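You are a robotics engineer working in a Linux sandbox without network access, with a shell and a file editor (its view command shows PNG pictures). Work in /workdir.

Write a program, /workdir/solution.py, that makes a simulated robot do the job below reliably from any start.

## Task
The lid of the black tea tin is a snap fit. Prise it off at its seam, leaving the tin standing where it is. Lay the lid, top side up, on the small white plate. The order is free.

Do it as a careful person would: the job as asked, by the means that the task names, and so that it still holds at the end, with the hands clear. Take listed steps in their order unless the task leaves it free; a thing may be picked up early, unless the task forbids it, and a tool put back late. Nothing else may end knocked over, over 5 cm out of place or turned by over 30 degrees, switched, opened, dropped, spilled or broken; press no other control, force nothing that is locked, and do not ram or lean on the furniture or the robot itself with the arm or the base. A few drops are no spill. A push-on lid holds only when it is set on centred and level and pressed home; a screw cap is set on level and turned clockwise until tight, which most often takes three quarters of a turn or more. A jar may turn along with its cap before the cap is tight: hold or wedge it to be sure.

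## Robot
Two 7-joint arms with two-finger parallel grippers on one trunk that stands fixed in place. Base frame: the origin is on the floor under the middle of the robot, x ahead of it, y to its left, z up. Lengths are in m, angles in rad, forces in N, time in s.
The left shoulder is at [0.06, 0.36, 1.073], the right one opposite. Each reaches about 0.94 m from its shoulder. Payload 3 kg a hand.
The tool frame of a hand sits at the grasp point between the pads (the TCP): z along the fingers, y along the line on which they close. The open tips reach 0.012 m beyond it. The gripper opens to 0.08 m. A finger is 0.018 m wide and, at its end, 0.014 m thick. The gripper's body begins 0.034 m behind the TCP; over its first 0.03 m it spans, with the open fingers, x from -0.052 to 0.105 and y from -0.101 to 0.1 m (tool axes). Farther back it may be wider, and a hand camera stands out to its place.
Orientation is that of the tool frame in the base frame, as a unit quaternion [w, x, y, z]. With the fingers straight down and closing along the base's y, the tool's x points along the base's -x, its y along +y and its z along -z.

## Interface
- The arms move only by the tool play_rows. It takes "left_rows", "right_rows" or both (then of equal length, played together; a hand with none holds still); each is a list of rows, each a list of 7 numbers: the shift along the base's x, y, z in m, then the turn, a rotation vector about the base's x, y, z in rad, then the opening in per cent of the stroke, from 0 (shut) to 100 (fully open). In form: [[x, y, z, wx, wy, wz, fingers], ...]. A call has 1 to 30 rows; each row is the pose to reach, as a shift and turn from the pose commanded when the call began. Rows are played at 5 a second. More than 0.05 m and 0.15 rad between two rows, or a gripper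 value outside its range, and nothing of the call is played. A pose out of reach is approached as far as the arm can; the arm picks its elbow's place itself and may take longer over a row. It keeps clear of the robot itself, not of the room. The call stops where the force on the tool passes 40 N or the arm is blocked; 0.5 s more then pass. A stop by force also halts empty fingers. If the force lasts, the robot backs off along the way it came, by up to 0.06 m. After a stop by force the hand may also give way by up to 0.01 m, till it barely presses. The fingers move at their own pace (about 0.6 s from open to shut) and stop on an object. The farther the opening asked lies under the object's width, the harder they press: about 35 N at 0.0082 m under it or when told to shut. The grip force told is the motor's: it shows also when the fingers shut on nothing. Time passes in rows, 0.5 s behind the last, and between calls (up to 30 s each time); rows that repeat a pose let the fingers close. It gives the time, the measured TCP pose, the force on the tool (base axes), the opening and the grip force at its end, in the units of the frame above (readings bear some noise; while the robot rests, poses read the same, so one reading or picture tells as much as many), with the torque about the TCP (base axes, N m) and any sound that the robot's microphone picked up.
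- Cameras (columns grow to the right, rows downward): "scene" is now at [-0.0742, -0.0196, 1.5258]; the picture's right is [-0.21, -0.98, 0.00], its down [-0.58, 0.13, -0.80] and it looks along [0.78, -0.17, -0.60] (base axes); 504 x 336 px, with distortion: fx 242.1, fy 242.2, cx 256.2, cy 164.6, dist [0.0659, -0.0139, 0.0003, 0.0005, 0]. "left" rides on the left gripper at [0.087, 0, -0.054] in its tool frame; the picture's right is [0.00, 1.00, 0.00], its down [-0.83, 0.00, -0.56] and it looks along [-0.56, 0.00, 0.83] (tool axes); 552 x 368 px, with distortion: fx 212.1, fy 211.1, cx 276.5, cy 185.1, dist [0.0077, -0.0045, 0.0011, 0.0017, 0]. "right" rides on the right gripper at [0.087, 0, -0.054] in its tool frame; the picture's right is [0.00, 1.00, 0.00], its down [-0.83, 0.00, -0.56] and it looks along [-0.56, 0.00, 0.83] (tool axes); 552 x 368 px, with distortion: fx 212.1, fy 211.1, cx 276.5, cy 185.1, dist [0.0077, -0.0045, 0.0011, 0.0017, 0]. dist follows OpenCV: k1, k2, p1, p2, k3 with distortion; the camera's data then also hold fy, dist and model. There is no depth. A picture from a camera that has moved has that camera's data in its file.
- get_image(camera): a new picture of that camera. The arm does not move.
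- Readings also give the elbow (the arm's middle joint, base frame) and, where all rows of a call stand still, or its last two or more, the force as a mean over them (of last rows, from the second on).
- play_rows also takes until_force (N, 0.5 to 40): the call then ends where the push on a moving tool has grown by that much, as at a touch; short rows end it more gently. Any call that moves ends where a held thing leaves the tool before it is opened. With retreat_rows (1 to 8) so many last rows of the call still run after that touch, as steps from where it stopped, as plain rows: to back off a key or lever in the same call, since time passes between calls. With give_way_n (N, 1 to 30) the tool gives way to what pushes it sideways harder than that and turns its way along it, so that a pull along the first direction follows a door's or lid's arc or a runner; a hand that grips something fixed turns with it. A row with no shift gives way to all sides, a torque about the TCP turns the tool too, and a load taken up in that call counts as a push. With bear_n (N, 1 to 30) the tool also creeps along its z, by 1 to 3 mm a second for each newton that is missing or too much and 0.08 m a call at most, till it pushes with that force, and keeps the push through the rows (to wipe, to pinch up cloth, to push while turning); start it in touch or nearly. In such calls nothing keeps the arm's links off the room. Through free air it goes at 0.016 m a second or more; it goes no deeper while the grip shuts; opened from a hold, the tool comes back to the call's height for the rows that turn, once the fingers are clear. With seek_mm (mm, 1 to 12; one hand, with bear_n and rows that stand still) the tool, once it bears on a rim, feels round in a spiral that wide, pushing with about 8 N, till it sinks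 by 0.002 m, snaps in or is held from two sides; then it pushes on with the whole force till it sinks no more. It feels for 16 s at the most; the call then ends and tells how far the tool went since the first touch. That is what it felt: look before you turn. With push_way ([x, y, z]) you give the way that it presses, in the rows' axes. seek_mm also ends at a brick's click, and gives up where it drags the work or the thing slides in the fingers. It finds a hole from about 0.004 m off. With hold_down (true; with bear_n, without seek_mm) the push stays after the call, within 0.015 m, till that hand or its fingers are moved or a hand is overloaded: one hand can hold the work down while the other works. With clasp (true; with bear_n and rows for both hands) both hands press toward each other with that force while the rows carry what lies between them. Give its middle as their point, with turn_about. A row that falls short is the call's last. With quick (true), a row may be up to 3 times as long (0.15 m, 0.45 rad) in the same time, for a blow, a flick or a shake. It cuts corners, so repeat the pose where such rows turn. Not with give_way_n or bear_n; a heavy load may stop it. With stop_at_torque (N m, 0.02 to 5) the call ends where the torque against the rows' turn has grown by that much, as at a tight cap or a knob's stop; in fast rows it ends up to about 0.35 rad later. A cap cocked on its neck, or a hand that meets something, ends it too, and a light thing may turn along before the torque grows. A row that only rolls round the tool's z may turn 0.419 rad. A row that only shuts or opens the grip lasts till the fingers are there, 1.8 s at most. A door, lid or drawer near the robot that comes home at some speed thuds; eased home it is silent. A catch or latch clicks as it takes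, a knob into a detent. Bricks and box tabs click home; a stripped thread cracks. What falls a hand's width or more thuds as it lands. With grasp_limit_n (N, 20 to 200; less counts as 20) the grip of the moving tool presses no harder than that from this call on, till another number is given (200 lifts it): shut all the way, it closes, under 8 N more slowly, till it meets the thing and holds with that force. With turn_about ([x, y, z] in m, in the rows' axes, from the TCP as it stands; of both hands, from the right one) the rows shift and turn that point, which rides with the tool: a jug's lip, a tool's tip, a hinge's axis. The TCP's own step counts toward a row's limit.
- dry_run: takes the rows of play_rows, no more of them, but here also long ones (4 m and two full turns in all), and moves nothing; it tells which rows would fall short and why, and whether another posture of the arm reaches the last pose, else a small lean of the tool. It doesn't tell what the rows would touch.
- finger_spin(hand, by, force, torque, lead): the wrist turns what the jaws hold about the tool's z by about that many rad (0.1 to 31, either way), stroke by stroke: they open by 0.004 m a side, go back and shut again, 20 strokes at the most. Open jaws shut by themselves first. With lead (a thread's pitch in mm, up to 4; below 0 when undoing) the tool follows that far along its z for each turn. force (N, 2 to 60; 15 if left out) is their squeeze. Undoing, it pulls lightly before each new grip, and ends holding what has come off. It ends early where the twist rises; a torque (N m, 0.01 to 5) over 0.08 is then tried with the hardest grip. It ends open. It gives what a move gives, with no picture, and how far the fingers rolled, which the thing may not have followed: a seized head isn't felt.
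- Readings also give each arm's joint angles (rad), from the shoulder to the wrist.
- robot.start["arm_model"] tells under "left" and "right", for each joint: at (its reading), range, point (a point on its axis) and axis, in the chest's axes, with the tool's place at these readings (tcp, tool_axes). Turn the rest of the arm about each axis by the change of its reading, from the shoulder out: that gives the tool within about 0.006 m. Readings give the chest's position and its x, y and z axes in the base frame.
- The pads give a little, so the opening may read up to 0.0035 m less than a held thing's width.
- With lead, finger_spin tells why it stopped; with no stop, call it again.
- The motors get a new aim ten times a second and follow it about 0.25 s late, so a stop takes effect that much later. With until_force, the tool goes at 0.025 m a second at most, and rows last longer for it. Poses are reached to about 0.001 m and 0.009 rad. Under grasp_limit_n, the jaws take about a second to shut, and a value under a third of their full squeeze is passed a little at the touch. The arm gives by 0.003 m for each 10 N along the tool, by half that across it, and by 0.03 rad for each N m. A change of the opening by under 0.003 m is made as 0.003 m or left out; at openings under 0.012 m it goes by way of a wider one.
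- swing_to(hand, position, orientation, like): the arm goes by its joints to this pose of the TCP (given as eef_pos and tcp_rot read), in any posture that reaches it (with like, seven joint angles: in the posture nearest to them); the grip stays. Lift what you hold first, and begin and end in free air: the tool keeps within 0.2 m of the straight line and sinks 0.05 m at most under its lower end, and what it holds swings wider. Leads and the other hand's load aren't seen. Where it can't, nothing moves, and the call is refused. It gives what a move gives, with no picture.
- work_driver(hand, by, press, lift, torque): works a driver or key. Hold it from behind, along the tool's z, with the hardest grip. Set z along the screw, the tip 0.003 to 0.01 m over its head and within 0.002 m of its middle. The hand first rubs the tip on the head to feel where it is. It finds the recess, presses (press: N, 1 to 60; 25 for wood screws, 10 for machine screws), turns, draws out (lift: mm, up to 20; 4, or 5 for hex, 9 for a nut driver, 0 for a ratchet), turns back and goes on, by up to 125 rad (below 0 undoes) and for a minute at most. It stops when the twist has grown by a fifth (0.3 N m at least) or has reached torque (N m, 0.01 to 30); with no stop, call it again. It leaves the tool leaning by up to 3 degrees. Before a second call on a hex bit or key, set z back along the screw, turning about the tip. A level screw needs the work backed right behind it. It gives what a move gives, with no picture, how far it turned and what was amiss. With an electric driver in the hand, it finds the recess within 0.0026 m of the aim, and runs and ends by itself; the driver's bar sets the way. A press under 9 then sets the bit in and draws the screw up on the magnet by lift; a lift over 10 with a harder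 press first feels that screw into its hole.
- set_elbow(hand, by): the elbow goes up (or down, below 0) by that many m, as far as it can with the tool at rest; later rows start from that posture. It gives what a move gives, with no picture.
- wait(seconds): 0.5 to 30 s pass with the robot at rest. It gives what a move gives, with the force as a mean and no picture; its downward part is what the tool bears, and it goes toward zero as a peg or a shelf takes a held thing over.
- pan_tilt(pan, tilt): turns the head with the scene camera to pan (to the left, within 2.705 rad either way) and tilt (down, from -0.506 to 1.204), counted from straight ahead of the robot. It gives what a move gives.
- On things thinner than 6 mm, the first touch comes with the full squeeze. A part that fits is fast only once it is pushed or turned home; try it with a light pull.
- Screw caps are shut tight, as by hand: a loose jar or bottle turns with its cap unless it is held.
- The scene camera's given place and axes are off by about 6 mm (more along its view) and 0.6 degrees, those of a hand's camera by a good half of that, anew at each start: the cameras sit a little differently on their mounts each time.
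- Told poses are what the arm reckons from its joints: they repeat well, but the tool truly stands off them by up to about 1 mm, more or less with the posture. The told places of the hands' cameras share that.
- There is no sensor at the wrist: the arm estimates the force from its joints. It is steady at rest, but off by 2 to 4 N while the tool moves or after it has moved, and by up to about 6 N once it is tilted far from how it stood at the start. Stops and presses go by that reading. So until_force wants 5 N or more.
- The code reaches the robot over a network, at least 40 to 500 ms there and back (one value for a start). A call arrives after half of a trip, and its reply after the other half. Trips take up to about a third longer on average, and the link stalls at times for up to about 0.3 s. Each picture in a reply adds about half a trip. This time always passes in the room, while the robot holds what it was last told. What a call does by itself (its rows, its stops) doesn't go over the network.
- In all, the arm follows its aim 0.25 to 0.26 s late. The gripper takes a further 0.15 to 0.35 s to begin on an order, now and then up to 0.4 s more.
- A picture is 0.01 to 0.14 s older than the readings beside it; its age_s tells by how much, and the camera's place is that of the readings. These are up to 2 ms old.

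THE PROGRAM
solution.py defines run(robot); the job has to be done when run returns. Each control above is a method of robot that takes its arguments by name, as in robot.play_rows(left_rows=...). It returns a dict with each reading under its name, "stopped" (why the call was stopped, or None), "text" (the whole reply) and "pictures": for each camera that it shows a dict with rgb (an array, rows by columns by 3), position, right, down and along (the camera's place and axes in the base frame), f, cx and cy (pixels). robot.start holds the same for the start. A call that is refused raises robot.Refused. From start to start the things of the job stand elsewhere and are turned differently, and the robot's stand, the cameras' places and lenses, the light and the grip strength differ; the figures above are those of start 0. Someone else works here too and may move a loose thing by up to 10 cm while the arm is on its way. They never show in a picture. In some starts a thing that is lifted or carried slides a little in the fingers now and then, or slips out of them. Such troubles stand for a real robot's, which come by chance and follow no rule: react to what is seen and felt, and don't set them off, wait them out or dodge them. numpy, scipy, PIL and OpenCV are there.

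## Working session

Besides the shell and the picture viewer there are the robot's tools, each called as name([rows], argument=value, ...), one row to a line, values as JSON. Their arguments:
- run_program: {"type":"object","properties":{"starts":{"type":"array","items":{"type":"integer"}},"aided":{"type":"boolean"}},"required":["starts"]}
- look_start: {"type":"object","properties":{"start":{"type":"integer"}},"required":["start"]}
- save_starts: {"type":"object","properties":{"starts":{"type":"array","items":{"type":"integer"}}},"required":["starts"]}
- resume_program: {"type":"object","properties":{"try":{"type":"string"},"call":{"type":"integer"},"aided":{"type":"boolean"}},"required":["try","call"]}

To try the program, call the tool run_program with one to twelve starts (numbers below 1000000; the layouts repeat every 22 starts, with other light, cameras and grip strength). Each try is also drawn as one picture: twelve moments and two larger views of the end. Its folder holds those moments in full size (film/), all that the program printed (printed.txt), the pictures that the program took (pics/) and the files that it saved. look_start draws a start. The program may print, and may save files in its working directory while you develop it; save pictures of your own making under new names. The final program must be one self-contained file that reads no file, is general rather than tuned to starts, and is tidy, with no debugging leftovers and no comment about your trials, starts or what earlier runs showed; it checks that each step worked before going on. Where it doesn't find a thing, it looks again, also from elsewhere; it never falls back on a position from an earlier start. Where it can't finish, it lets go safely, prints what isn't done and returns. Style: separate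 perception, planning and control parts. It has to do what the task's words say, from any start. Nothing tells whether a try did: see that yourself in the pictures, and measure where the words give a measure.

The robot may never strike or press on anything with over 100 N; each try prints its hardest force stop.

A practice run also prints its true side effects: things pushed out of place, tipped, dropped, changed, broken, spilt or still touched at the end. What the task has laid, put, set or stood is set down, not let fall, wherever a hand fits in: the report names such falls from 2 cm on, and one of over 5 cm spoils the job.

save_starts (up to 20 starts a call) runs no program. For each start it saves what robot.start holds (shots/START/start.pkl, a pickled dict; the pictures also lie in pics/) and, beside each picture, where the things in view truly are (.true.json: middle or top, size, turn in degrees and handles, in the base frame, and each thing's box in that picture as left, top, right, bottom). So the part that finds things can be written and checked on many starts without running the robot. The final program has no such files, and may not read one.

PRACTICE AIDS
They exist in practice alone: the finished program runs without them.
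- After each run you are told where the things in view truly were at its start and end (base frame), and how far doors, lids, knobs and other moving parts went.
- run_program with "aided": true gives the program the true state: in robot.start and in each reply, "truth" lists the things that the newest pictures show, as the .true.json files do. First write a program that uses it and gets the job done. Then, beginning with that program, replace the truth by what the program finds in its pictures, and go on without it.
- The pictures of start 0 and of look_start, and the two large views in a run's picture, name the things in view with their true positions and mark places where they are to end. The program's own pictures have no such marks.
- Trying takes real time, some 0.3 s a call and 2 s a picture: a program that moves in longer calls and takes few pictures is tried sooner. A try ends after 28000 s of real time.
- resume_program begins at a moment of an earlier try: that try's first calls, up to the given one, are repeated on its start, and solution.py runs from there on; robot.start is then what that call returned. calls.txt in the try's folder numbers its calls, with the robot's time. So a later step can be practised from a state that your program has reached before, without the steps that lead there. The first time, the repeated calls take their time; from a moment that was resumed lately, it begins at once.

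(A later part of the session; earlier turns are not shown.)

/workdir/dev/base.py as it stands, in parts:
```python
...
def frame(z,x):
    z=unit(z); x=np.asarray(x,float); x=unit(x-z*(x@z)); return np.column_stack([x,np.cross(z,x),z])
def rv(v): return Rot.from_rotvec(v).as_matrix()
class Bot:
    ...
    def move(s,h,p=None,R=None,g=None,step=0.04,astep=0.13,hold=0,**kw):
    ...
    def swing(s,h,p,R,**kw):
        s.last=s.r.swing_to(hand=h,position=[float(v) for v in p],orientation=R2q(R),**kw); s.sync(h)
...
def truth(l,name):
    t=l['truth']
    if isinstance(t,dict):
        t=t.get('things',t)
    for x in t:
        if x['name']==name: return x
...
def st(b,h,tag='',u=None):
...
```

resume_program(try="014_start4", call=3, aided=true)

```text
start 4: the program ran to its end; ended at 51 s after 32 calls; force stops 0; side effects: tea tin is still touched; tea tin/cap is still touched; picture: runs/015_start4/film.png
truly, at the start (base frame, m): tea tin middle [0.644, -0.127, 0.946], turned 33.0 degrees; lid middle [0.644, -0.127, 0.997], turned 33.0 degrees; side plate middle [0.823, 0.273, 0.9], turned 82.0 degrees; gas range oven dial middle [0.555, 0.447, 0.803], turned to 0.0 degrees (shut 0.0, open 260.0); table spoon middle [0.802, -0.192, 0.895], turned -90.0 degrees
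truly, at the end (base frame, m): tea tin middle [0.631, -0.136, 0.956], turned 33.0 degrees; lid middle [0.647, -0.125, 1.002], turned 33.0 degrees; side plate middle [0.823, 0.273, 0.9], turned 82.0 degrees; table spoon middle [0.802, -0.192, 0.895], turned -90.0 degrees; pot cabinet drawer middle [0.762, -0.118, 0.762], slid to 0.0 (shut 0.0, open 0.39)
truly, parts that move: gas range oven dial turns from 0 (shut) to 260 (open) degrees: 0 at the start, 0 to 0 on the way, 0 at the end; pot cabinet drawer slides from 0 (shut) to 390 (open) mm: 0 at the start, 0 to 0 on the way, 0 at the end
in z0.9758 e(-0.1 0.2 -0.2) w-0.004 F(-1.7 -1.0 1.5) T(0.17 0.04 -0.02) o0.0 g21 | 644 -127 947 y33 t0 | 644 -127 997 y33 t0
in z0.9762 e(-0.4 0.2 0.2) w-0.005 F(-3.6 -0.9 2.4) T(0.13 -0.05 -0.15) o0.0 g21 | 644 -127 947 y33 t0 | 644 -127 997 y33 t0
L[ 2.6 17.8] z0.9819 e(-0.1 -0.1 -0.1) w-0.003 F(-1.6 -1.2 -0.9) T(0.19 -0.17 -0.25) o0.0 g22 | 644 -127 947 y33 t0 | 645 -127 997 y33 t0
L[ 3.9 17.3] z0.9824 e(-0.3 0.1 -1.6) w-0.002 F(-1.2 -2.1 -3.3) T(0.20 -0.15 -0.17) o0.0 g21 | 645 -127 947 y33 t1 | 645 -127 998 y33 t1
L[ 5.3 17.3] z0.9834 e(0.9 -0.2 -2.6) w0.001 F(-1.3 -1.9 -7.7) T(0.19 -0.10 -0.14) o0.0 g21 | 645 -127 947 y33 t1 | 646 -126 998 y33 t1
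L[ 5.2 17.5] z0.9862 e(0.3 0.1 -1.8) w0.001 F(-1.9 -1.5 -7.8) T(0.11 -0.12 -0.18) o0.0 g21 | 644 -128 948 y33 t3 | 646 -126 999 y33 t3
L[ 5.8 17.5] z0.9866 e(0.7 0.1 -2.4) w0.001 F(-2.0 -1.3 -8.3) T(0.12 -0.11 -0.17) o0.0 g21 | 644 -128 949 y33 t4 | 647 -126 999 y33 t4
L[ 4.7 16.8] z0.9892 e(-0.0 -0.1 -0.8) w-0.003 F(-4.2 -0.6 -4.2) T(0.08 -0.39 -0.18) o0.0 g21 | 642 -129 950 y33 t6 | 646 -126 1000 y33 t6
L[ 3.9 16.7] z0.9890 e(-0.2 0.0 -2.0) w-0.002 F(-2.3 -1.6 -6.2) T(0.10 -0.33 -0.17) o0.0 g21 | 641 -129 950 y33 t6 | 646 -126 1000 y33 t6
L[ 4.4 16.6] z0.9908 e(0.4 0.2 -1.2) w-0.002 F(-2.2 -1.1 -5.9) T(0.07 -0.17 -0.18) o0.0 g21 | 641 -130 951 y33 t8 | 646 -126 1001 y33 t8
L[ 3.8 16. ] z0.9929 e(-0.0 0.3 -1.1) w-0.002 F(-1.4 -1.7 -4.9) T(0.11 -0.17 -0.08) o0.0 g21 | 639 -131 952 y33 t10 | 646 -126 1002 y33 t10
L[ 4.8 14.5] z0.9953 e(0.1 0.1 -0.7) w-0.002 F(-2.3 -1.6 -4.2) T(0.12 -0.21 -0.13) o0.0 g21 | 637 -132 953 y33 t12 | 646 -126 1002 y33 t12
L[ 4.7 14.3] z0.9969 e(0.0 0.5 -1.1) w-0.002 F(-3.0 -1.4 -3.1) T(0.16 -0.26 -0.15) o0.0 g21 | 636 -133 953 y33 t14 | 646 -126 1002 y33 t14
L[ 5.9 12.5] z0.9986 e(-0.3 0.1 -1.4) w-0.002 F(-3.2 -1.8 -4.2) T(0.14 -0.21 -0.09) o0.0 g21 | 635 -133 954 y33 t16 | 647 -126 1003 y33 t16
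L[5.6 9.5] z1.0027 e(-0.5 -0.7 0.7) w-0.003 F(-5.4 -1.1 -1.6) T(0.08 -0.34 -0.10) o0.0 g21 | 632 -135 955 y33 t21 | 647 -125 1003 y33 t21
L[7.1 7.9] z1.0039 e(-0.3 -0.7 -0.1) w-0.004 F(-6.0 -0.0 -2.2) T(0.15 -0.38 -0.23) o0.0 g21 | 631 -136 956 y33 t23 | 647 -125 1002 y33 t24
```

```bash
cd /workdir; cat > dev/e12.py <<'EOF'
def run(robot):
    b=Bot(robot)
    t=truth(robot.start,'lid'); c=np.array(t['centre']); yaw=np.radians(t['yaw'])
    a=(yaw+np.pi/4)%(np.pi/2)-np.pi/4
    u=np.array([np.cos(a),np.sin(a),0]); m=np.cross(up,u)
    top=np.array([c[0],c[1],1.0064]); base=np.array([c[0],c[1],0.89])
    RL=frame(-up,u); AOFF=0.043
    b.swing('left',top+u*AOFF+up*0.08,RL)
    b.move('left',top+u*AOFF+up*0.016,RL,g=0,hold=3,step=0.02)
    b.move('left',top+u*AOFF+up*(0.0122-0.0235),step=0.003,hold=2); st(b,'left','press',u)
    h='right'
    th=np.radians(8)
    zr=u*np.cos(th)-up*np.sin(th)
    RR=frame(zr,up)
    pr=base+up*0.086-u*0.07
    b.swing(h,pr-u*0.06+up*0.05,RR)
    b.move(h,pr,RR,g=0,hold=3)
    b.move(h,base+up*0.086-u*0.050,step=0.003,hold=1); st(b,h,'in',u)
    b.move(h,b.p[h]+up*0.004,hold=1)
    for k in range(24):
        b.move(h,b.p[h]+up*0.001,hold=1)
        st(b,h,'L%s'%np.round(np.array([u,up])@np.array(b.last['left_wrist_force']),1),u)
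        if 'pop' in b.last['text'] or truth(b.last,'tea tin')['tilt']>6: break
EOF
(cat dev/base.py; cat dev/e12.py) > solution.py
```

```text
(no output)
```

run_program(starts=[4], aided=true)

```text
start 4: the program ran to its end; ended at 48 s after 31 calls; force stops 0; side effects: tea tin/cap is still touched; picture: runs/016_start4/film.png
truly, at the start (base frame, m): tea tin middle [0.644, -0.127, 0.946], turned 33.0 degrees; lid middle [0.644, -0.127, 0.997], turned 33.0 degrees; side plate middle [0.823, 0.273, 0.9], turned 82.0 degrees; gas range oven dial middle [0.555, 0.447, 0.803], turned to 0.0 degrees (shut 0.0, open 260.0); table spoon middle [0.802, -0.192, 0.895], turned -90.0 degrees
truly, at the end (base frame, m): tea tin middle [0.646, -0.127, 0.947], turned 33.0 degrees; lid middle [0.647, -0.126, 0.998], turned 33.0 degrees; side plate middle [0.823, 0.273, 0.9], turned 82.0 degrees; table spoon middle [0.802, -0.192, 0.895], turned -90.0 degrees; pot cabinet drawer middle [0.762, -0.118, 0.762], slid to 0.0 (shut 0.0, open 0.39)
truly, parts that move: gas range oven dial turns from 0 (shut) to 260 (open) degrees: 0 at the start, 0 to 0 on the way, 0 at the end; pot cabinet drawer slides from 0 (shut) to 390 (open) mm: 0 at the start, 0 to 0 on the way, 0 at the end
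 -126 948 y33 t2 | 648 -125 999 y33 t2
L[ 7.2 32.7] z0.9868 e(-0.1 -0.1 -0.2) w-0.002 F(-6.2 -1.5 -1.6) T(0.05 -0.16 -0.10) o0.0 g22 | 646 -126 948 y33 t2 | 648 -125 999 y33 t2
L[ 6.9 32.9] z0.9876 e(-0.4 -0.2 -0.4) w-0.002 F(-6.3 -1.9 -0.7) T(0.06 -0.11 -0.09) o0.0 g21 | 646 -127 948 y33 t2 | 648 -125 998 y33 t2
L[ 6.6 32.9] z0.9888 e(-0.6 -0.1 -0.2) w-0.002 F(-6.7 -2.1 -0.6) T(0.10 -0.12 -0.08) o0.0 g21 | 646 -127 948 y33 t2 | 647 -126 998 y33 t2
L[ 6.4 32.9] z0.9900 e(-0.7 0.1 0.0) w-0.004 F(-6.2 -1.8 -0.6) T(0.06 -0.12 -0.08) o0.0 g21 | 646 -127 948 y33 t2 | 647 -126 998 y33 t2
L[ 6.6 32.8] z0.9908 e(-0.6 0.2 -0.2) w-0.004 F(-6.9 -2.1 -1.4) T(0.02 -0.15 -0.06) o0.0 g21 | 646 -127 948 y33 t2 | 648 -126 998 y33 t2
L[ 6.3 32.8] z0.9916 e(-0.6 0.2 -0.4) w-0.004 F(-7.0 -1.9 -1.3) T(0.00 -0.18 -0.06) o0.0 g21 | 646 -127 948 y33 t2 | 648 -126 998 y33 t2
L[ 6.1 32.8] z0.9927 e(-0.6 0.2 -0.3) w-0.004 F(-5.9 -1.6 -1.2) T(0.05 -0.13 -0.09) o0.0 g21 | 646 -127 948 y33 t2 | 647 -126 998 y33 t2
L[ 5.9 32.8] z0.9936 e(-0.6 0.1 -0.4) w-0.004 F(-6.1 -1.7 -0.9) T(0.08 -0.13 -0.08) o0.0 g20 | 646 -127 948 y33 t2 | 647 -126 998 y33 t2
L[ 5.8 32.8] z0.9946 e(-0.8 0.1 -0.4) w-0.004 F(-5.6 -1.5 -0.4) T(0.07 -0.04 -0.09) o0.0 g21 | 646 -127 948 y33 t2 | 647 -126 998 y33 t2
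L[ 5.8 32.8] z0.9958 e(-0.8 -0.3 -0.2) w-0.004 F(-5.8 -1.7 -1.3) T(0.06 -0.16 -0.05) o0.0 g21 | 646 -127 948 y33 t2 | 647 -126 998 y33 t2
L[ 5.7 32.8] z0.9970 e(-0.6 -0.3 0.0) w-0.004 F(-5.6 -1.6 -1.7) T(0.12 -0.21 -0.05) o0.0 g21 | 646 -127 948 y33 t2 | 647 -126 998 y33 t2
L[ 5.7 32.9] z0.9982 e(-0.5 -0.2 0.2) w-0.004 F(-5.5 -1.3 -1.1) T(0.15 -0.14 -0.07) o0.0 g21 | 646 -127 948 y33 t2 | 647 -126 998 y33 t2
L[ 5.6 32.8] z0.9993 e(-0.5 -0.1 0.3) w-0.003 F(-5.6 -1.4 -0.2) T(0.12 -0.07 -0.02) o0.0 g21 | 646 -127 948 y33 t2 | 647 -126 998 y33 t2
L[ 5.3 32.8] z1.0003 e(-0.8 0.1 0.3) w-0.002 F(-5.3 -1.3 0.0) T(0.12 -0.03 -0.03) o0.0 g22 | 646 -127 948 y33 t2 | 647 -126 998 y33 t2
L[ 5.1 32.8] z1.0004 e(-0.8 0.1 -0.6) w-0.002 F(-5.3 -1.3 0.1) T(0.11 -0.03 -0.03) o0.0 g22 | 646 -127 948 y33 t2 | 647 -126 998 y33 t2
L[ 4.8 32.9] z1.0013 e(-0.8 0.1 -0.7) w-0.002 F(-4.9 -1.6 0.4) T(0.06 0.01 0.00) o0.0 g21 | 646 -127 947 y33 t2 | 647 -126 998 y33 t2
L[ 5.3 32.5] z1.0025 e(-0.4 -0.1 -0.5) w0.000 F(-4.9 -1.9 -0.4) T(0.07 -0.10 0.04) o0.0 g21 | 646 -127 947 y33 t2 | 647 -126 998 y33 t2
L[ 4.7 32.5] z1.0029 e(-0.7 -0.0 -1.1) w0.001 F(-4.4 -1.7 -0.3) T(0.06 -0.11 0.04) o0.0 g21 | 646 -127 947 y33 t1 | 647 -126 998 y33 t2
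```

```bash
cd /workdir; cat > dev/e13.py <<'EOF'
def run(robot):
    b=Bot(robot); b.g['left']=0
    t=truth(robot.start,'lid'); c=np.array(t['centre']); yaw=np.radians(t['yaw'])
    a=(yaw+np.pi/4)%(np.pi/2)-np.pi/4
    u=np.array([np.cos(a),np.sin(a),0]); m=np.cross(up,u)
    st(b,'left','start',u)
    b.move('left',np.array([*b.p['left'][:2],1.0186-0.0235])-u*0.003,step=0.05,hold=1) if False else None
    h='right'
    base=np.array([c[0],c[1],0.89])
    th=np.radians(8)
    zr=u*np.cos(th)-up*np.sin(th)
    RR=frame(zr,up)
    pr=base+up*0.086-u*0.07
    b.swing(h,pr-u*0.06+up*0.05,RR)
    b.move(h,pr,RR,g=0,hold=3)
    b.move(h,base+up*0.086-u*0.0495,step=0.003,hold=1); st(b,h,'in',u)
    b.move(h,b.p[h]+up*0.004,hold=1)
    for k in range(16):
        b.move(h,b.p[h]+up*0.001,hold=1)
        st(b,h,'L%s'%np.round(np.array([u,up])@np.array(b.last['left_wrist_force']),1),u)
        if 'pop' in b.last['text'] or truth(b.last,'tea tin')['tilt']>6: break
EOF
(cat dev/base.py; cat dev/e13.py) > solution.py
```

```text
(no output)
```

resume_program(try="016_start4", call=3, aided=true)

```text
start 4: the program ran to its end; ended at 33 s after 15 calls; force stops 0; side effects: tea tin/cap is still touched; picture: runs/017_start4/film.png
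truly, at the start (base frame, m): tea tin middle [0.644, -0.127, 0.946], turned 33.0 degrees; lid middle [0.644, -0.127, 0.997], turned 33.0 degrees; side plate middle [0.823, 0.273, 0.9], turned 82.0 degrees; gas range oven dial middle [0.555, 0.447, 0.803], turned to 0.0 degrees (shut 0.0, open 260.0); table spoon middle [0.802, -0.192, 0.895], turned -90.0 degrees
truly, at the end (base frame, m): tea tin middle [0.643, -0.129, 0.951], turned 33.0 degrees; lid middle [0.649, -0.125, 1.001], turned 33.0 degrees; side plate middle [0.823, 0.273, 0.9], turned 82.0 degrees; table spoon middle [0.802, -0.192, 0.895], turned -90.0 degrees; pot cabinet drawer middle [0.762, -0.118, 0.762], slid to 0.0 (shut 0.0, open 0.39)
truly, parts that move: gas range oven dial turns from 0 (shut) to 260 (open) degrees: 0 at the start, 0 to 0 on the way, 0 at the end; pot cabinet drawer slides from 0 (shut) to 390 (open) mm: 0 at the start, 0 to 0 on the way, 0 at the end
start z1.0181 e(0.0 0.0 0.0) w0.000 F(0.7 4.3 32.1) T(0.19 0.05 0.09) o0.0 g21 | 645 -127 947 y33 t1 | 645 -126 998 y33 t1
in z0.9768 e(-0.8 0.2 0.8) w-0.002 F(-4.9 -1.3 1.1) T(0.16 -0.27 0.00) o0.0 g21 | 645 -127 947 y33 t1 | 646 -127 998 y33 t1
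L[ 2.8 32.2] z0.9814 e(-0.4 0.2 0.4) w-0.001 F(-3.5 -0.1 -0.2) T(0.10 -0.05 -0.12) o0.0 g21 | 645 -127 947 y33 t1 | 646 -126 998 y33 t1
L[ 2.7 32.6] z0.9823 e(-0.5 0.3 0.3) w-0.000 F(-3.1 0.1 -0.6) T(0.06 -0.05 -0.11) o0.0 g21 | 645 -127 947 y33 t1 | 646 -126 998 y33 t1
L[ 4.2 32.7] z0.9828 e(0.0 0.2 -0.2) w-0.000 F(-1.3 0.4 -3.6) T(0.09 0.01 -0.16) o0.0 g21 | 645 -127 947 y33 t1 | 647 -126 998 y33 t2
L[ 5.5 32.4] z0.9831 e(0.9 0.2 -0.9) w0.001 F(-2.1 0.6 -4.5) T(0.07 0.00 -0.19) o0.0 g21 | 646 -127 948 y33 t2 | 647 -126 998 y33 t2
L[ 6.7 32.4] z0.9837 e(1.1 0.3 -1.3) w0.003 F(-0.6 -0.7 -8.0) T(0.06 0.01 -0.16) o0.0 g21 | 646 -126 948 y33 t2 | 648 -125 998 y33 t2
L[ 7.5 32.2] z0.9841 e(0.8 0.1 -1.9) w0.003 F(-0.3 1.2 -9.6) T(0.00 0.06 -0.16) o0.0 g21 | 646 -126 948 y33 t2 | 648 -125 999 y33 t3
L[ 8.2 32.5] z0.9858 e(1.1 -0.0 -1.2) w0.003 F(-1.9 -0.1 -9.5) T(0.01 -0.03 -0.12) o0.0 g21 | 646 -127 949 y33 t4 | 649 -125 999 y33 t4
L[ 8.6 32.5] z0.9860 e(1.3 0.1 -2.0) w0.003 F(-1.4 -0.7 -10.9) T(0.01 0.00 -0.13) o0.0 g21 | 646 -127 949 y33 t4 | 649 -125 999 y33 t4
L[ 9.  31.6] z0.9880 e(0.8 -0.0 -1.0) w0.002 F(-3.5 -1.5 -7.9) T(0.12 -0.15 0.02) o0.0 g21 | 644 -128 950 y33 t6 | 649 -125 1000 y33 t6
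L[ 9.3 31.5] z0.9883 e(1.0 0.2 -1.7) w0.003 F(-2.2 -1.9 -10.5) T(0.11 -0.11 0.00) o0.0 g21 | 644 -128 950 y33 t6 | 649 -125 1000 y33 t6
L[ 8.8 31. ] z0.9898 e(0.7 0.1 -1.2) w0.001 F(-2.5 -2.1 -7.4) T(0.21 -0.11 -0.07) o0.0 g22 | 643 -129 951 y33 t8 | 649 -125 1001 y33 t8
```

```bash
cd /workdir; cat > dev/e14.py <<'EOF'
def run(robot):
    b=Bot(robot); b.g['left']=0
    t=truth(robot.start,'lid'); c=np.array(t['centre']); yaw=np.radians(t['yaw'])
    a=(yaw+np.pi/4)%(np.pi/2)-np.pi/4
    u=np.array([np.cos(a),np.sin(a),0]); m=np.cross(up,u)
    h='right'
    base=np.array([c[0],c[1],0.89])
    th=np.radians(15)
    d=rv(up*np.radians(YAW))@u
    zr=d*np.cos(th)-up*np.sin(th)
    RR=frame(zr,up)
    pr=base+up*0.086-d*0.08-m*OFF
    b.swing(h,pr-d*0.05+up*0.05,RR)
    b.move(h,pr,RR,g=0,hold=3); st(b,h,'pre',d)
    b.move(h,pr+d*0.04,step=0.002,until_force=5); st(b,h,'touch',d)
    print('dist',(base-np.array(b.last[h+'_eef_pos']))@d)
    b.move(h,b.p[h]+up*0.004+d*0.0005,hold=1)
    for k in range(30):
        b.move(h,b.p[h]+up*0.0007,hold=2)
        st(b,h,'L%s'%np.round(np.array([u,up])@np.array(b.last['left_wrist_force']),1),d)
        if 'pop' in b.last['text'] or truth(b.last,'tea tin')['tilt']>6: break
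EOF
(cat dev/base.py; echo "YAW=20;OFF=0.016"; cat dev/e14.py) > solution.py
```

```text
(no output)
```

resume_program(try="011_start4", call=4, aided=true)

```text
start 4: the program ran to its end; ended at 44 s after 20 calls; force stops 0; side effects: tea tin is still touched; tea tin/cap is still touched; picture: runs/018_start4/film.png
truly, at the start (base frame, m): tea tin middle [0.644, -0.127, 0.946], turned 33.0 degrees; lid middle [0.644, -0.127, 0.997], turned 33.0 degrees; side plate middle [0.823, 0.273, 0.9], turned 82.0 degrees; gas range oven dial middle [0.555, 0.447, 0.803], turned to 0.0 degrees (shut 0.0, open 260.0); table spoon middle [0.802, -0.192, 0.895], turned -90.0 degrees
truly, at the end (base frame, m): tea tin middle [0.646, -0.125, 0.95], turned 33.0 degrees; lid middle [0.643, -0.12, 1.001], turned 33.0 degrees; side plate middle [0.823, 0.273, 0.9], turned 82.0 degrees; table spoon middle [0.802, -0.192, 0.895], turned -90.0 degrees; pot cabinet drawer middle [0.762, -0.118, 0.762], slid to 0.0 (shut 0.0, open 0.39)
truly, parts that move: gas range oven dial turns from 0 (shut) to 260 (open) degrees: 0 at the start, 0 to 0 on the way, 0 at the end; pot cabinet drawer slides from 0 (shut) to 390 (open) mm: 0 at the start, 0 to 0 on the way, 0 at the end
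pre z0.9755 e(-0.2 0.7 -0.5) w0.002 F(-3.0 0.8 1.6) T(0.11 -0.03 -0.15) o0.0 g22 | 644 -127 947 y33 t0 | 644 -127 997 y33 t0
touch z0.9765 e(0.0 0.0 0.0) w0.000 F(-3.1 0.8 0.4) T(0.01 -0.27 -0.22) o0.0 g21 | 645 -125 947 y33 t0 | 645 -125 997 y33 t0 stopped in row 18 (right hand)
dist 0.054125527198779916
L[-1.2 -0.7] z0.9806 e(-0.6 0.1 -0.6) w0.000 F(-2.5 0.8 1.2) T(-0.01 -0.21 -0.24) o0.0 g22 | 645 -125 947 y33 t0 | 645 -125 997 y33 t0
L[-1.2 -0.7] z0.9814 e(-0.5 0.2 -0.5) w0.000 F(-2.5 0.6 1.1) T(0.08 -0.23 -0.25) o0.0 g21 | 645 -125 947 y33 t0 | 645 -125 997 y33 t0
L[-1.2 -0.7] z0.9814 e(-0.5 0.2 -1.2) w0.000 F(-2.6 0.6 1.1) T(0.09 -0.22 -0.25) o0.0 g21 | 645 -125 947 y33 t0 | 645 -125 997 y33 t0
L[-1.1 -0.6] z0.9820 e(-0.5 0.1 -1.3) w-0.001 F(-2.4 -0.1 -0.1) T(0.04 -0.16 -0.20) o0.0 g20 | 645 -125 947 y33 t0 | 645 -125 997 y33 t0
L[-1.  -0.3] z0.9824 e(-0.3 0.1 -1.6) w0.003 F(-2.3 0.1 -1.6) T(0.06 -0.11 -0.23) o0.0 g21 | 645 -125 947 y33 t0 | 645 -125 997 y33 t0
L[-0.9  0.7] z0.9832 e(-0.2 0.3 -1.5) w0.003 F(-2.5 0.1 -2.8) T(0.06 -0.09 -0.22) o0.0 g21 | 645 -125 947 y33 t0 | 645 -125 998 y33 t1
L[-0.4  1.4] z0.9840 e(-0.3 0.3 -1.4) w0.003 F(-2.6 0.6 -3.9) T(0.02 -0.10 -0.19) o0.0 g21 | 645 -125 948 y33 t1 | 645 -124 998 y33 t1
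L[-0.4  1.3] z0.9840 e(-0.3 0.2 -2.1) w0.003 F(-2.4 0.7 -3.9) T(0.03 -0.09 -0.20) o0.0 g20 | 645 -125 948 y33 t1 | 645 -124 998 y33 t1
L[0.1 1.8] z0.9849 e(-0.0 0.2 -1.9) w0.003 F(-2.7 1.2 -4.7) T(0.01 -0.11 -0.29) o0.0 g21 | 645 -125 948 y33 t2 | 645 -124 999 y33 t2
L[0.3 2.1] z0.9860 e(0.2 0.5 -1.5) w0.002 F(-3.1 0.7 -4.8) T(0.02 -0.07 -0.20) o0.0 g21 | 646 -125 949 y33 t2 | 645 -123 999 y33 t2
L[0.7 2.5] z0.9867 e(0.2 0.7 -1.5) w0.003 F(-3.0 0.6 -5.6) T(0.01 -0.04 -0.21) o0.0 g21 | 646 -125 949 y33 t3 | 645 -123 1000 y33 t3
L[0.7 2.4] z0.9867 e(0.2 0.5 -2.2) w0.004 F(-2.9 0.7 -5.5) T(0.02 -0.02 -0.20) o0.0 g21 | 646 -126 949 y33 t3 | 645 -123 1000 y33 t3
L[1. 3.] z0.9878 e(0.3 0.8 -1.8) w0.004 F(-2.9 0.8 -6.3) T(0.04 -0.09 -0.15) o0.0 g20 | 646 -126 949 y33 t3 | 645 -123 1000 y33 t3
L[0.9 3. ] z0.9883 e(-0.5 0.3 -2.0) w0.004 F(-3.6 1.3 -6.5) T(0.04 -0.13 -0.15) o0.0 g21 | 646 -126 950 y33 t4 | 645 -122 1000 y33 t4
L[1.2 3.1] z0.9889 e(-0.4 0.6 -2.1) w0.004 F(-3.9 1.3 -6.7) T(0.00 -0.15 -0.13) o0.0 g21 | 646 -125 950 y33 t5 | 644 -122 1000 y33 t5
L[1.5 3.3] z0.9907 e(-0.7 0.5 -1.0) w0.002 F(-5.1 -0.7 -3.8) T(0.02 -0.22 -0.06) o0.0 g22 | 646 -125 950 y33 t7 | 643 -120 1001 y33 t7
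```

```bash
cd /workdir; (cat dev/base.py; echo "YAW=45;OFF=0.0"; cat dev/e14.py) > solution.py
```

```text
(no output)
```

resume_program(try="011_start4", call=4, aided=true)

```text
start 4: the program ran to its end; ended at 43 s after 20 calls; force stops 0; side effects: tea tin is still touched; tea tin/cap is still touched; picture: runs/019_start4/film.png
truly, at the start (base frame, m): tea tin middle [0.644, -0.127, 0.946], turned 33.0 degrees; lid middle [0.644, -0.127, 0.997], turned 33.0 degrees; side plate middle [0.823, 0.273, 0.9], turned 82.0 degrees; gas range oven dial middle [0.555, 0.447, 0.803], turned to 0.0 degrees (shut 0.0, open 260.0); table spoon middle [0.802, -0.192, 0.895], turned -90.0 degrees
truly, at the end (base frame, m): tea tin middle [0.645, -0.124, 0.95], turned 33.0 degrees; lid middle [0.642, -0.119, 1.001], turned 33.0 degrees; side plate middle [0.823, 0.273, 0.9], turned 82.0 degrees; table spoon middle [0.802, -0.192, 0.895], turned -90.0 degrees; pot cabinet drawer middle [0.762, -0.118, 0.762], slid to 0.0 (shut 0.0, open 0.39)
truly, parts that move: gas range oven dial turns from 0 (shut) to 260 (open) degrees: 0 at the start, 0 to 0 on the way, 0 at the end; pot cabinet drawer slides from 0 (shut) to 390 (open) mm: 0 at the start, 0 to 0 on the way, 0 at the end
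pre z0.9761 e(0.1 0.3 0.1) w-0.003 F(-3.7 1.2 1.4) T(-0.01 -0.24 -0.27) o0.0 g22 | 644 -127 947 y33 t0 | 644 -127 997 y33 t0
touch z0.9763 e(0.0 0.0 0.0) w0.000 F(-4.0 1.4 -0.5) T(-0.06 -0.51 -0.32) o0.0 g22 | 645 -124 947 y33 t0 | 645 -124 997 y33 t0 stopped in row 14 (right hand)
dist 0.05789353574417457
L[-0.2 -1.9] z0.9810 e(-0.6 -0.0 0.0) w0.001 F(-3.3 0.7 0.6) T(-0.08 -0.34 -0.26) o0.0 g21 | 645 -124 947 y33 t0 | 645 -124 997 y33 t0
L[-0.3 -1.9] z0.9819 e(-0.9 0.0 0.2) w0.000 F(-3.3 -0.2 -0.2) T(-0.06 -0.35 -0.26) o0.0 g22 | 645 -125 947 y33 t0 | 645 -124 997 y33 t0
L[-0.4 -2. ] z0.9819 e(-0.8 -0.1 -0.5) w0.001 F(-3.3 -0.3 -0.3) T(-0.04 -0.37 -0.27) o0.0 g21 | 645 -125 947 y33 t0 | 645 -124 997 y33 t0
L[-0.7 -1.7] z0.9824 e(-0.8 -0.1 -0.7) w0.002 F(-3.3 -0.5 -2.0) T(-0.06 -0.32 -0.26) o0.0 g21 | 645 -125 947 y33 t0 | 645 -124 997 y33 t0
L[-0.3 -1. ] z0.9826 e(-0.4 -0.1 -1.2) w0.002 F(-3.3 -0.4 -3.0) T(-0.07 -0.31 -0.25) o0.0 g21 | 645 -125 947 y33 t0 | 645 -124 998 y33 t1
L[-0.8  0.5] z0.9838 e(-0.2 -0.1 -0.7) w0.002 F(-3.2 0.3 -4.4) T(-0.08 -0.33 -0.29) o0.0 g21 | 645 -125 947 y33 t1 | 645 -123 998 y33 t1
L[-0.7  0.7] z0.9838 e(-0.3 -0.2 -1.4) w0.002 F(-3.3 0.4 -4.4) T(-0.07 -0.33 -0.27) o0.0 g21 | 645 -125 947 y33 t1 | 645 -123 998 y33 t1
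L[-0.6  1.2] z0.9848 e(-0.1 0.4 -1.1) w0.002 F(-3.0 0.7 -4.5) T(-0.14 -0.26 -0.24) o0.0 g21 | 645 -125 948 y33 t2 | 644 -123 998 y33 t2
L[-0.6  1.3] z0.9858 e(0.0 0.4 -0.8) w0.002 F(-3.0 0.7 -4.5) T(-0.14 -0.24 -0.33) o0.0 g21 | 645 -125 948 y33 t3 | 644 -122 999 y33 t3
L[-0.6  1.4] z0.9858 e(0.0 0.4 -1.5) w0.002 F(-3.0 0.8 -4.4) T(-0.14 -0.24 -0.34) o0.0 g21 | 645 -125 948 y33 t3 | 644 -122 999 y33 t3
L[-0.5  1.5] z0.9871 e(0.0 0.4 -0.9) w0.002 F(-3.5 0.7 -4.3) T(-0.13 -0.23 -0.29) o0.0 g21 | 645 -125 949 y33 t4 | 644 -122 999 y33 t4
L[-0.4  1.5] z0.9871 e(0.0 0.4 -1.6) w0.002 F(-3.5 0.8 -4.3) T(-0.13 -0.23 -0.30) o0.0 g21 | 645 -125 949 y33 t4 | 644 -122 999 y33 t4
L[-0.4  2. ] z0.9880 e(-0.0 0.6 -1.4) w0.002 F(-3.4 0.8 -4.3) T(-0.12 -0.22 -0.23) o0.0 g21 | 645 -125 949 y33 t5 | 644 -121 1000 y33 t5
L[-0.4  2.4] z0.9890 e(0.2 0.6 -1.1) w0.002 F(-3.2 1.2 -5.1) T(-0.19 -0.20 -0.26) o0.0 g21 | 645 -124 950 y33 t5 | 643 -120 1000 y33 t5
L[-0.3  2.4] z0.9890 e(0.2 0.6 -1.8) w0.002 F(-3.3 1.1 -5.0) T(-0.19 -0.18 -0.26) o0.0 g21 | 645 -124 950 y33 t5 | 643 -120 1000 y33 t5
L[-0.7  3.2] z0.9908 e(-0.5 0.3 -0.7) w0.002 F(-3.9 0.9 -4.5) T(-0.14 -0.26 -0.30) o0.0 g22 | 645 -124 950 y33 t7 | 642 -119 1001 y33 t7
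```

```bash
cd /workdir; cat > dev/e15.py <<'EOF'
def run(robot):
    b=Bot(robot); b.g['left']=0
    t=truth(robot.start,'lid'); c=np.array(t['centre']); yaw=np.radians(t['yaw'])
    a=(yaw+np.pi/4)%(np.pi/2)-np.pi/4
    u=np.array([np.cos(a),np.sin(a),0]); m=np.cross(up,u)
    h='right'
    base=np.array([c[0],c[1],0.89])
    th=np.radians(30)
    d=u
    zr=d*np.cos(th)-up*np.sin(th)
    RR=frame(zr,up)
    pr=base+up*0.088-d*0.07-m*OFF
    b.swing(h,pr-d*0.05+up*0.05,RR)
    b.move(h,pr,RR,g=0,hold=3); st(b,h,'pre',d)
    b.move(h,pr+d*0.04,step=0.002,until_force=5); st(b,h,'touch',d)
    print('dist',(base-np.array(b.last[h+'_eef_pos']))@d)
    b.move(h,b.p[h]+up*0.008+d*0.0005,step=0.002,hold=1)
    for k in range(30):
        b.move(h,b.p[h]+up*0.0007,hold=2)
        st(b,h,'L%s'%np.round(np.array([u,up])@np.array(b.last['left_wrist_force']),1),d)
        if 'pop' in b.last['text'] or truth(b.last,'tea tin')['tilt']>6: break
EOF
(cat dev/base.py; echo "OFF=-0.005"; cat dev/e15.py) > solution.py
```

```text
(no output)
```

resume_program(try="006_start4", call=6, aided=true)

```text
start 4: the program ran to its end; ended at 63 s after 34 calls; force stops 0; side effects: tea tin is still touched; picture: runs/020_start4/film.png
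truly, at the start (base frame, m): tea tin middle [0.644, -0.127, 0.946], turned 33.0 degrees; lid middle [0.644, -0.127, 0.997], turned 33.0 degrees; side plate middle [0.823, 0.273, 0.9], turned 82.0 degrees; gas range oven dial middle [0.555, 0.447, 0.803], turned to 0.0 degrees (shut 0.0, open 260.0); table spoon middle [0.802, -0.192, 0.895], turned -90.0 degrees
truly, at the end (base frame, m): tea tin middle [0.644, -0.127, 0.947], turned 33.0 degrees; lid middle [0.644, -0.127, 0.997], turned 33.0 degrees; side plate middle [0.823, 0.273, 0.9], turned 82.0 degrees; table spoon middle [0.802, -0.192, 0.895], turned -90.0 degrees; pot cabinet drawer middle [0.762, -0.118, 0.762], slid to 0.0 (shut 0.0, open 0.39)
truly, parts that move: gas range oven dial turns from 0 (shut) to 260 (open) degrees: 0 at the start, 0 to 0 on the way, 0 at the end; pot cabinet drawer slides from 0 (shut) to 390 (open) mm: 0 at the start, 0 to 0 on the way, 0 at the end
0.0 g17 | 644 -127 947 y33 t0 | 644 -127 997 y33 t0
L[-1.  -1.3] z0.9951 e(-0.4 0.5 -0.0) w-0.002 F(-1.2 -1.3 0.5) T(0.19 -0.27 -0.05) o0.0 g17 | 644 -127 947 y33 t0 | 644 -127 997 y33 t0
L[-1.  -1.3] z0.9957 e(-0.2 0.4 -0.1) w-0.002 F(-1.8 -0.9 0.3) T(0.22 -0.26 -0.10) o0.0 g17 | 644 -127 947 y33 t0 | 644 -127 997 y33 t0
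L[-0.6 -1.3] z0.9968 e(-0.2 0.4 0.3) w-0.002 F(-1.6 -0.6 1.0) T(0.16 -0.10 -0.17) o0.0 g17 | 644 -127 947 y33 t0 | 644 -127 997 y33 t0
L[-0.9 -1.4] z0.9975 e(-0.3 0.3 0.3) w-0.003 F(-2.4 -0.7 0.3) T(0.19 -0.26 -0.26) o0.0 g17 | 644 -127 947 y33 t0 | 644 -127 997 y33 t0
L[-0.9 -1.3] z0.9975 e(-0.3 0.3 -0.4) w-0.002 F(-2.4 -0.7 0.3) T(0.18 -0.26 -0.26) o0.0 g17 | 644 -127 947 y33 t0 | 644 -127 997 y33 t0
L[-1.  -1.2] z0.9987 e(-0.2 0.1 0.1) w-0.003 F(-1.9 -1.3 -0.3) T(0.20 -0.30 -0.17) o0.0 g17 | 644 -127 947 y33 t0 | 644 -127 997 y33 t0
L[-0.9 -1.3] z0.9995 e(-0.1 0.3 0.2) w-0.002 F(-2.3 -0.6 -0.5) T(0.20 -0.30 -0.26) o0.0 g16 | 644 -127 947 y33 t0 | 644 -127 997 y33 t0
L[-1.  -1.3] z0.9995 e(-0.1 0.3 -0.5) w-0.002 F(-2.4 -0.7 -0.5) T(0.19 -0.29 -0.24) o0.0 g17 | 644 -127 947 y33 t0 | 644 -127 997 y33 t0
L[-0.9 -1.3] z1.0004 e(-0.2 0.3 -0.3) w-0.002 F(-2.7 -0.6 -0.9) T(0.13 -0.37 -0.18) o0.0 g18 | 644 -127 947 y33 t0 | 644 -127 997 y33 t0
L[-1.  -1.3] z1.0014 e(-0.1 0.2 -0.0) w-0.002 F(-1.8 -1.2 -0.9) T(0.18 -0.35 -0.16) o0.0 g17 | 644 -127 947 y33 t0 | 644 -127 997 y33 t0
L[-1.  -1.3] z1.0025 e(-0.3 0.3 0.4) w-0.003 F(-1.2 -1.0 -0.3) T(0.14 -0.19 -0.22) o0.0 g17 | 644 -127 947 y33 t0 | 644 -127 997 y33 t0
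L[-0.9 -1.3] z1.0025 e(-0.3 0.3 -0.3) w-0.002 F(-1.2 -1.0 -0.3) T(0.15 -0.21 -0.20) o0.0 g17 | 644 -127 947 y33 t0 | 644 -127 997 y33 t0
L[-1.1 -1.3] z1.0033 e(-0.2 0.1 -0.2) w-0.003 F(-1.8 -0.9 -0.1) T(0.14 -0.20 -0.15) o0.0 g17 | 644 -127 947 y33 t0 | 644 -127 997 y33 t0
L[-0.9 -1.3] z1.0045 e(-0.3 0.3 0.3) w-0.003 F(-2.2 -1.1 0.5) T(0.18 -0.15 -0.10) o0.0 g17 | 644 -127 947 y33 t0 | 644 -127 997 y33 t0
L[-1.  -1.3] z1.0045 e(-0.3 0.3 -0.4) w-0.003 F(-2.1 -1.2 0.6) T(0.18 -0.14 -0.10) o0.0 g17 | 644 -127 947 y33 t0 | 644 -127 997 y33 t0
L[-1.1 -0.7] z1.0056 e(-0.1 0.4 0.0) w-0.003 F(-1.6 -0.9 0.9) T(0.16 -0.08 -0.11) o0.0 g17 | 644 -127 947 y33 t0 | 644 -127 997 y33 t0
L[-0.9 -1.3] z1.0066 e(-0.3 0.3 0.3) w-0.002 F(-1.3 -0.5 1.1) T(0.16 -0.02 -0.19) o0.0 g17 | 644 -127 947 y33 t0 | 644 -127 997 y33 t0
L[-1.2 -1.4] z1.0066 e(-0.3 0.3 -0.4) w-0.002 F(-1.3 -0.5 1.1) T(0.16 -0.02 -0.18) o0.0 g17 | 644 -127 947 y33 t0 | 644 -127 997 y33 t0
```

```bash
cd /workdir; sed -i 's/th=np.radians(30)/th=np.radians(35)/; s/pr=base+up\*0.088/pr=base+up*0.085/; s/b.p\[h\]+up\*0.008+d\*0.0005/b.p[h]+up*0.013/; s/for k in range(30)/for k in range(16)/; s/b.p\[h\]+up\*0.0007,hold=2/b.p[h]+up*0.0006,hold=2/' dev/e15.py; (cat dev/base.py; echo "OFF=0.015"; cat dev/e15.py) > solution.py
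```

```text
(no output)
```

resume_program(try="006_start4", call=6, aided=true)

```text
start 4: the program ran to its end; ended at 45 s after 20 calls; force stops 0; side effects: tea tin is still touched; tea tin/cap is still touched; picture: runs/021_start4/film.png
truly, at the start (base frame, m): tea tin middle [0.644, -0.127, 0.946], turned 33.0 degrees; lid middle [0.644, -0.127, 0.997], turned 33.0 degrees; side plate middle [0.823, 0.273, 0.9], turned 82.0 degrees; gas range oven dial middle [0.555, 0.447, 0.803], turned to 0.0 degrees (shut 0.0, open 260.0); table spoon middle [0.802, -0.192, 0.895], turned -90.0 degrees
truly, at the end (base frame, m): tea tin middle [0.647, -0.124, 0.947], turned 34.0 degrees; lid middle [0.647, -0.124, 0.998], turned 34.0 degrees; side plate middle [0.823, 0.273, 0.9], turned 82.0 degrees; table spoon middle [0.802, -0.192, 0.895], turned -90.0 degrees; pot cabinet drawer middle [0.762, -0.118, 0.762], slid to 0.0 (shut 0.0, open 0.39)
truly, parts that move: gas range oven dial turns from 0 (shut) to 260 (open) degrees: 0 at the start, 0 to 0 on the way, 0 at the end; pot cabinet drawer slides from 0 (shut) to 390 (open) mm: 0 at the start, 0 to 0 on the way, 0 at the end
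pre z0.9742 e(-0.4 -0.1 -0.8) w0.001 F(-1.8 -0.4 0.8) T(0.24 -0.20 -0.13) o0.0 g17 | 643 -127 947 y33 t0 | 643 -127 997 y33 t0
touch z0.9744 e(0.0 0.0 0.0) w0.000 F(-2.6 0.1 1.0) T(0.06 -0.07 -0.08) o0.0 g17 | 645 -126 947 y33 t0 | 645 -126 997 y33 t0 stopped in row 13 (right hand)
dist 0.049595678700011574
L[0.4 0.3] z0.9871 e(0.2 1.0 -0.9) w0.002 F(-2.4 -0.7 -4.6) T(0.12 -0.29 -0.13) o0.0 g17 | 645 -126 947 y33 t1 | 646 -125 998 y33 t1
L[1.2 1.5] z0.9885 e(-0.7 0.8 -0.1) w0.004 F(-3.0 -1.0 -5.8) T(0.07 -0.20 -0.11) o0.0 g17 | 646 -126 947 y33 t1 | 646 -125 998 y33 t1
L[1.3 1.5] z0.9885 e(-0.6 0.9 -0.7) w0.002 F(-3.0 -1.0 -5.8) T(0.07 -0.22 -0.12) o0.0 g17 | 646 -126 947 y33 t1 | 646 -125 998 y33 t1
L[2. 2.] z0.9889 e(0.2 0.6 -0.9) w0.005 F(-3.7 -0.4 -6.4) T(0.06 -0.13 -0.08) o0.0 g18 | 646 -126 948 y33 t1 | 647 -125 999 y33 t1
L[1.8 2.6] z0.9896 e(-0.3 0.6 -0.8) w0.005 F(-4.1 -0.6 -6.6) T(0.04 -0.09 -0.10) o0.0 g17 | 646 -126 948 y33 t1 | 647 -125 999 y33 t1
L[1.9 2.6] z0.9897 e(-0.3 0.5 -1.3) w0.005 F(-4.2 -0.6 -6.8) T(0.03 -0.09 -0.11) o0.0 g17 | 646 -126 948 y33 t1 | 647 -125 999 y33 t1
L[2.  2.6] z0.9900 e(-0.6 0.7 -1.6) w0.004 F(-4.6 -1.2 -7.3) T(0.10 -0.12 -0.07) o0.0 g17 | 646 -126 949 y33 t1 | 647 -125 999 y33 t1
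L[4.3 0.2] z0.9947 e(-0.7 -0.0 2.5) w-0.002 F(-8.1 -0.6 0.0) T(0.05 -0.19 -0.19) o0.0 g16 | 647 -124 947 y34 t1 | 647 -124 998 y34 t1
L[4.5 0. ] z0.9947 e(-0.7 -0.0 1.9) w-0.001 F(-8.0 -0.5 0.0) T(0.05 -0.18 -0.19) o0.0 g17 | 647 -124 947 y34 t1 | 647 -124 998 y34 t1
L[ 4.3 -0.2] z0.9956 e(-0.9 0.5 2.2) w-0.002 F(-7.9 -0.6 -0.3) T(0.09 -0.28 -0.23) o0.0 g17 | 647 -124 947 y34 t1 | 647 -124 998 y34 t1
L[ 4.5 -0.1] z0.9961 e(-0.7 0.1 2.1) w-0.002 F(-8.5 -0.4 -0.6) T(0.06 -0.28 -0.23) o0.0 g17 | 647 -124 947 y34 t1 | 647 -124 998 y34 t1
L[ 4.5 -0.1] z0.9961 e(-0.7 0.1 1.5) w-0.002 F(-8.5 -0.4 -0.6) T(0.06 -0.29 -0.24) o0.0 g17 | 647 -124 947 y34 t1 | 647 -124 998 y34 t1
L[ 4.3 -0.2] z0.9969 e(-1.1 0.3 1.7) w-0.002 F(-7.5 -0.2 0.1) T(0.09 -0.26 -0.24) o0.0 g17 | 647 -124 947 y34 t1 | 647 -124 998 y34 t1
L[4.4 0.2] z0.9975 e(-0.7 0.1 1.7) w-0.002 F(-8.4 -0.0 0.0) T(0.07 -0.25 -0.22) o0.0 g17 | 647 -124 947 y34 t1 | 647 -124 998 y34 t1
L[4.1 0. ] z0.9982 e(-1.1 0.2 1.8) w-0.001 F(-7.6 0.0 -0.2) T(0.01 -0.27 -0.22) o0.0 g18 | 647 -124 947 y34 t1 | 647 -124 998 y34 t1
L[ 4.4 -0.2] z0.9988 e(-0.4 0.1 1.8) w-0.001 F(-8.3 0.0 -0.2) T(0.07 -0.30 -0.22) o0.0 g17 | 647 -124 947 y34 t1 | 647 -124 998 y34 t1
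```

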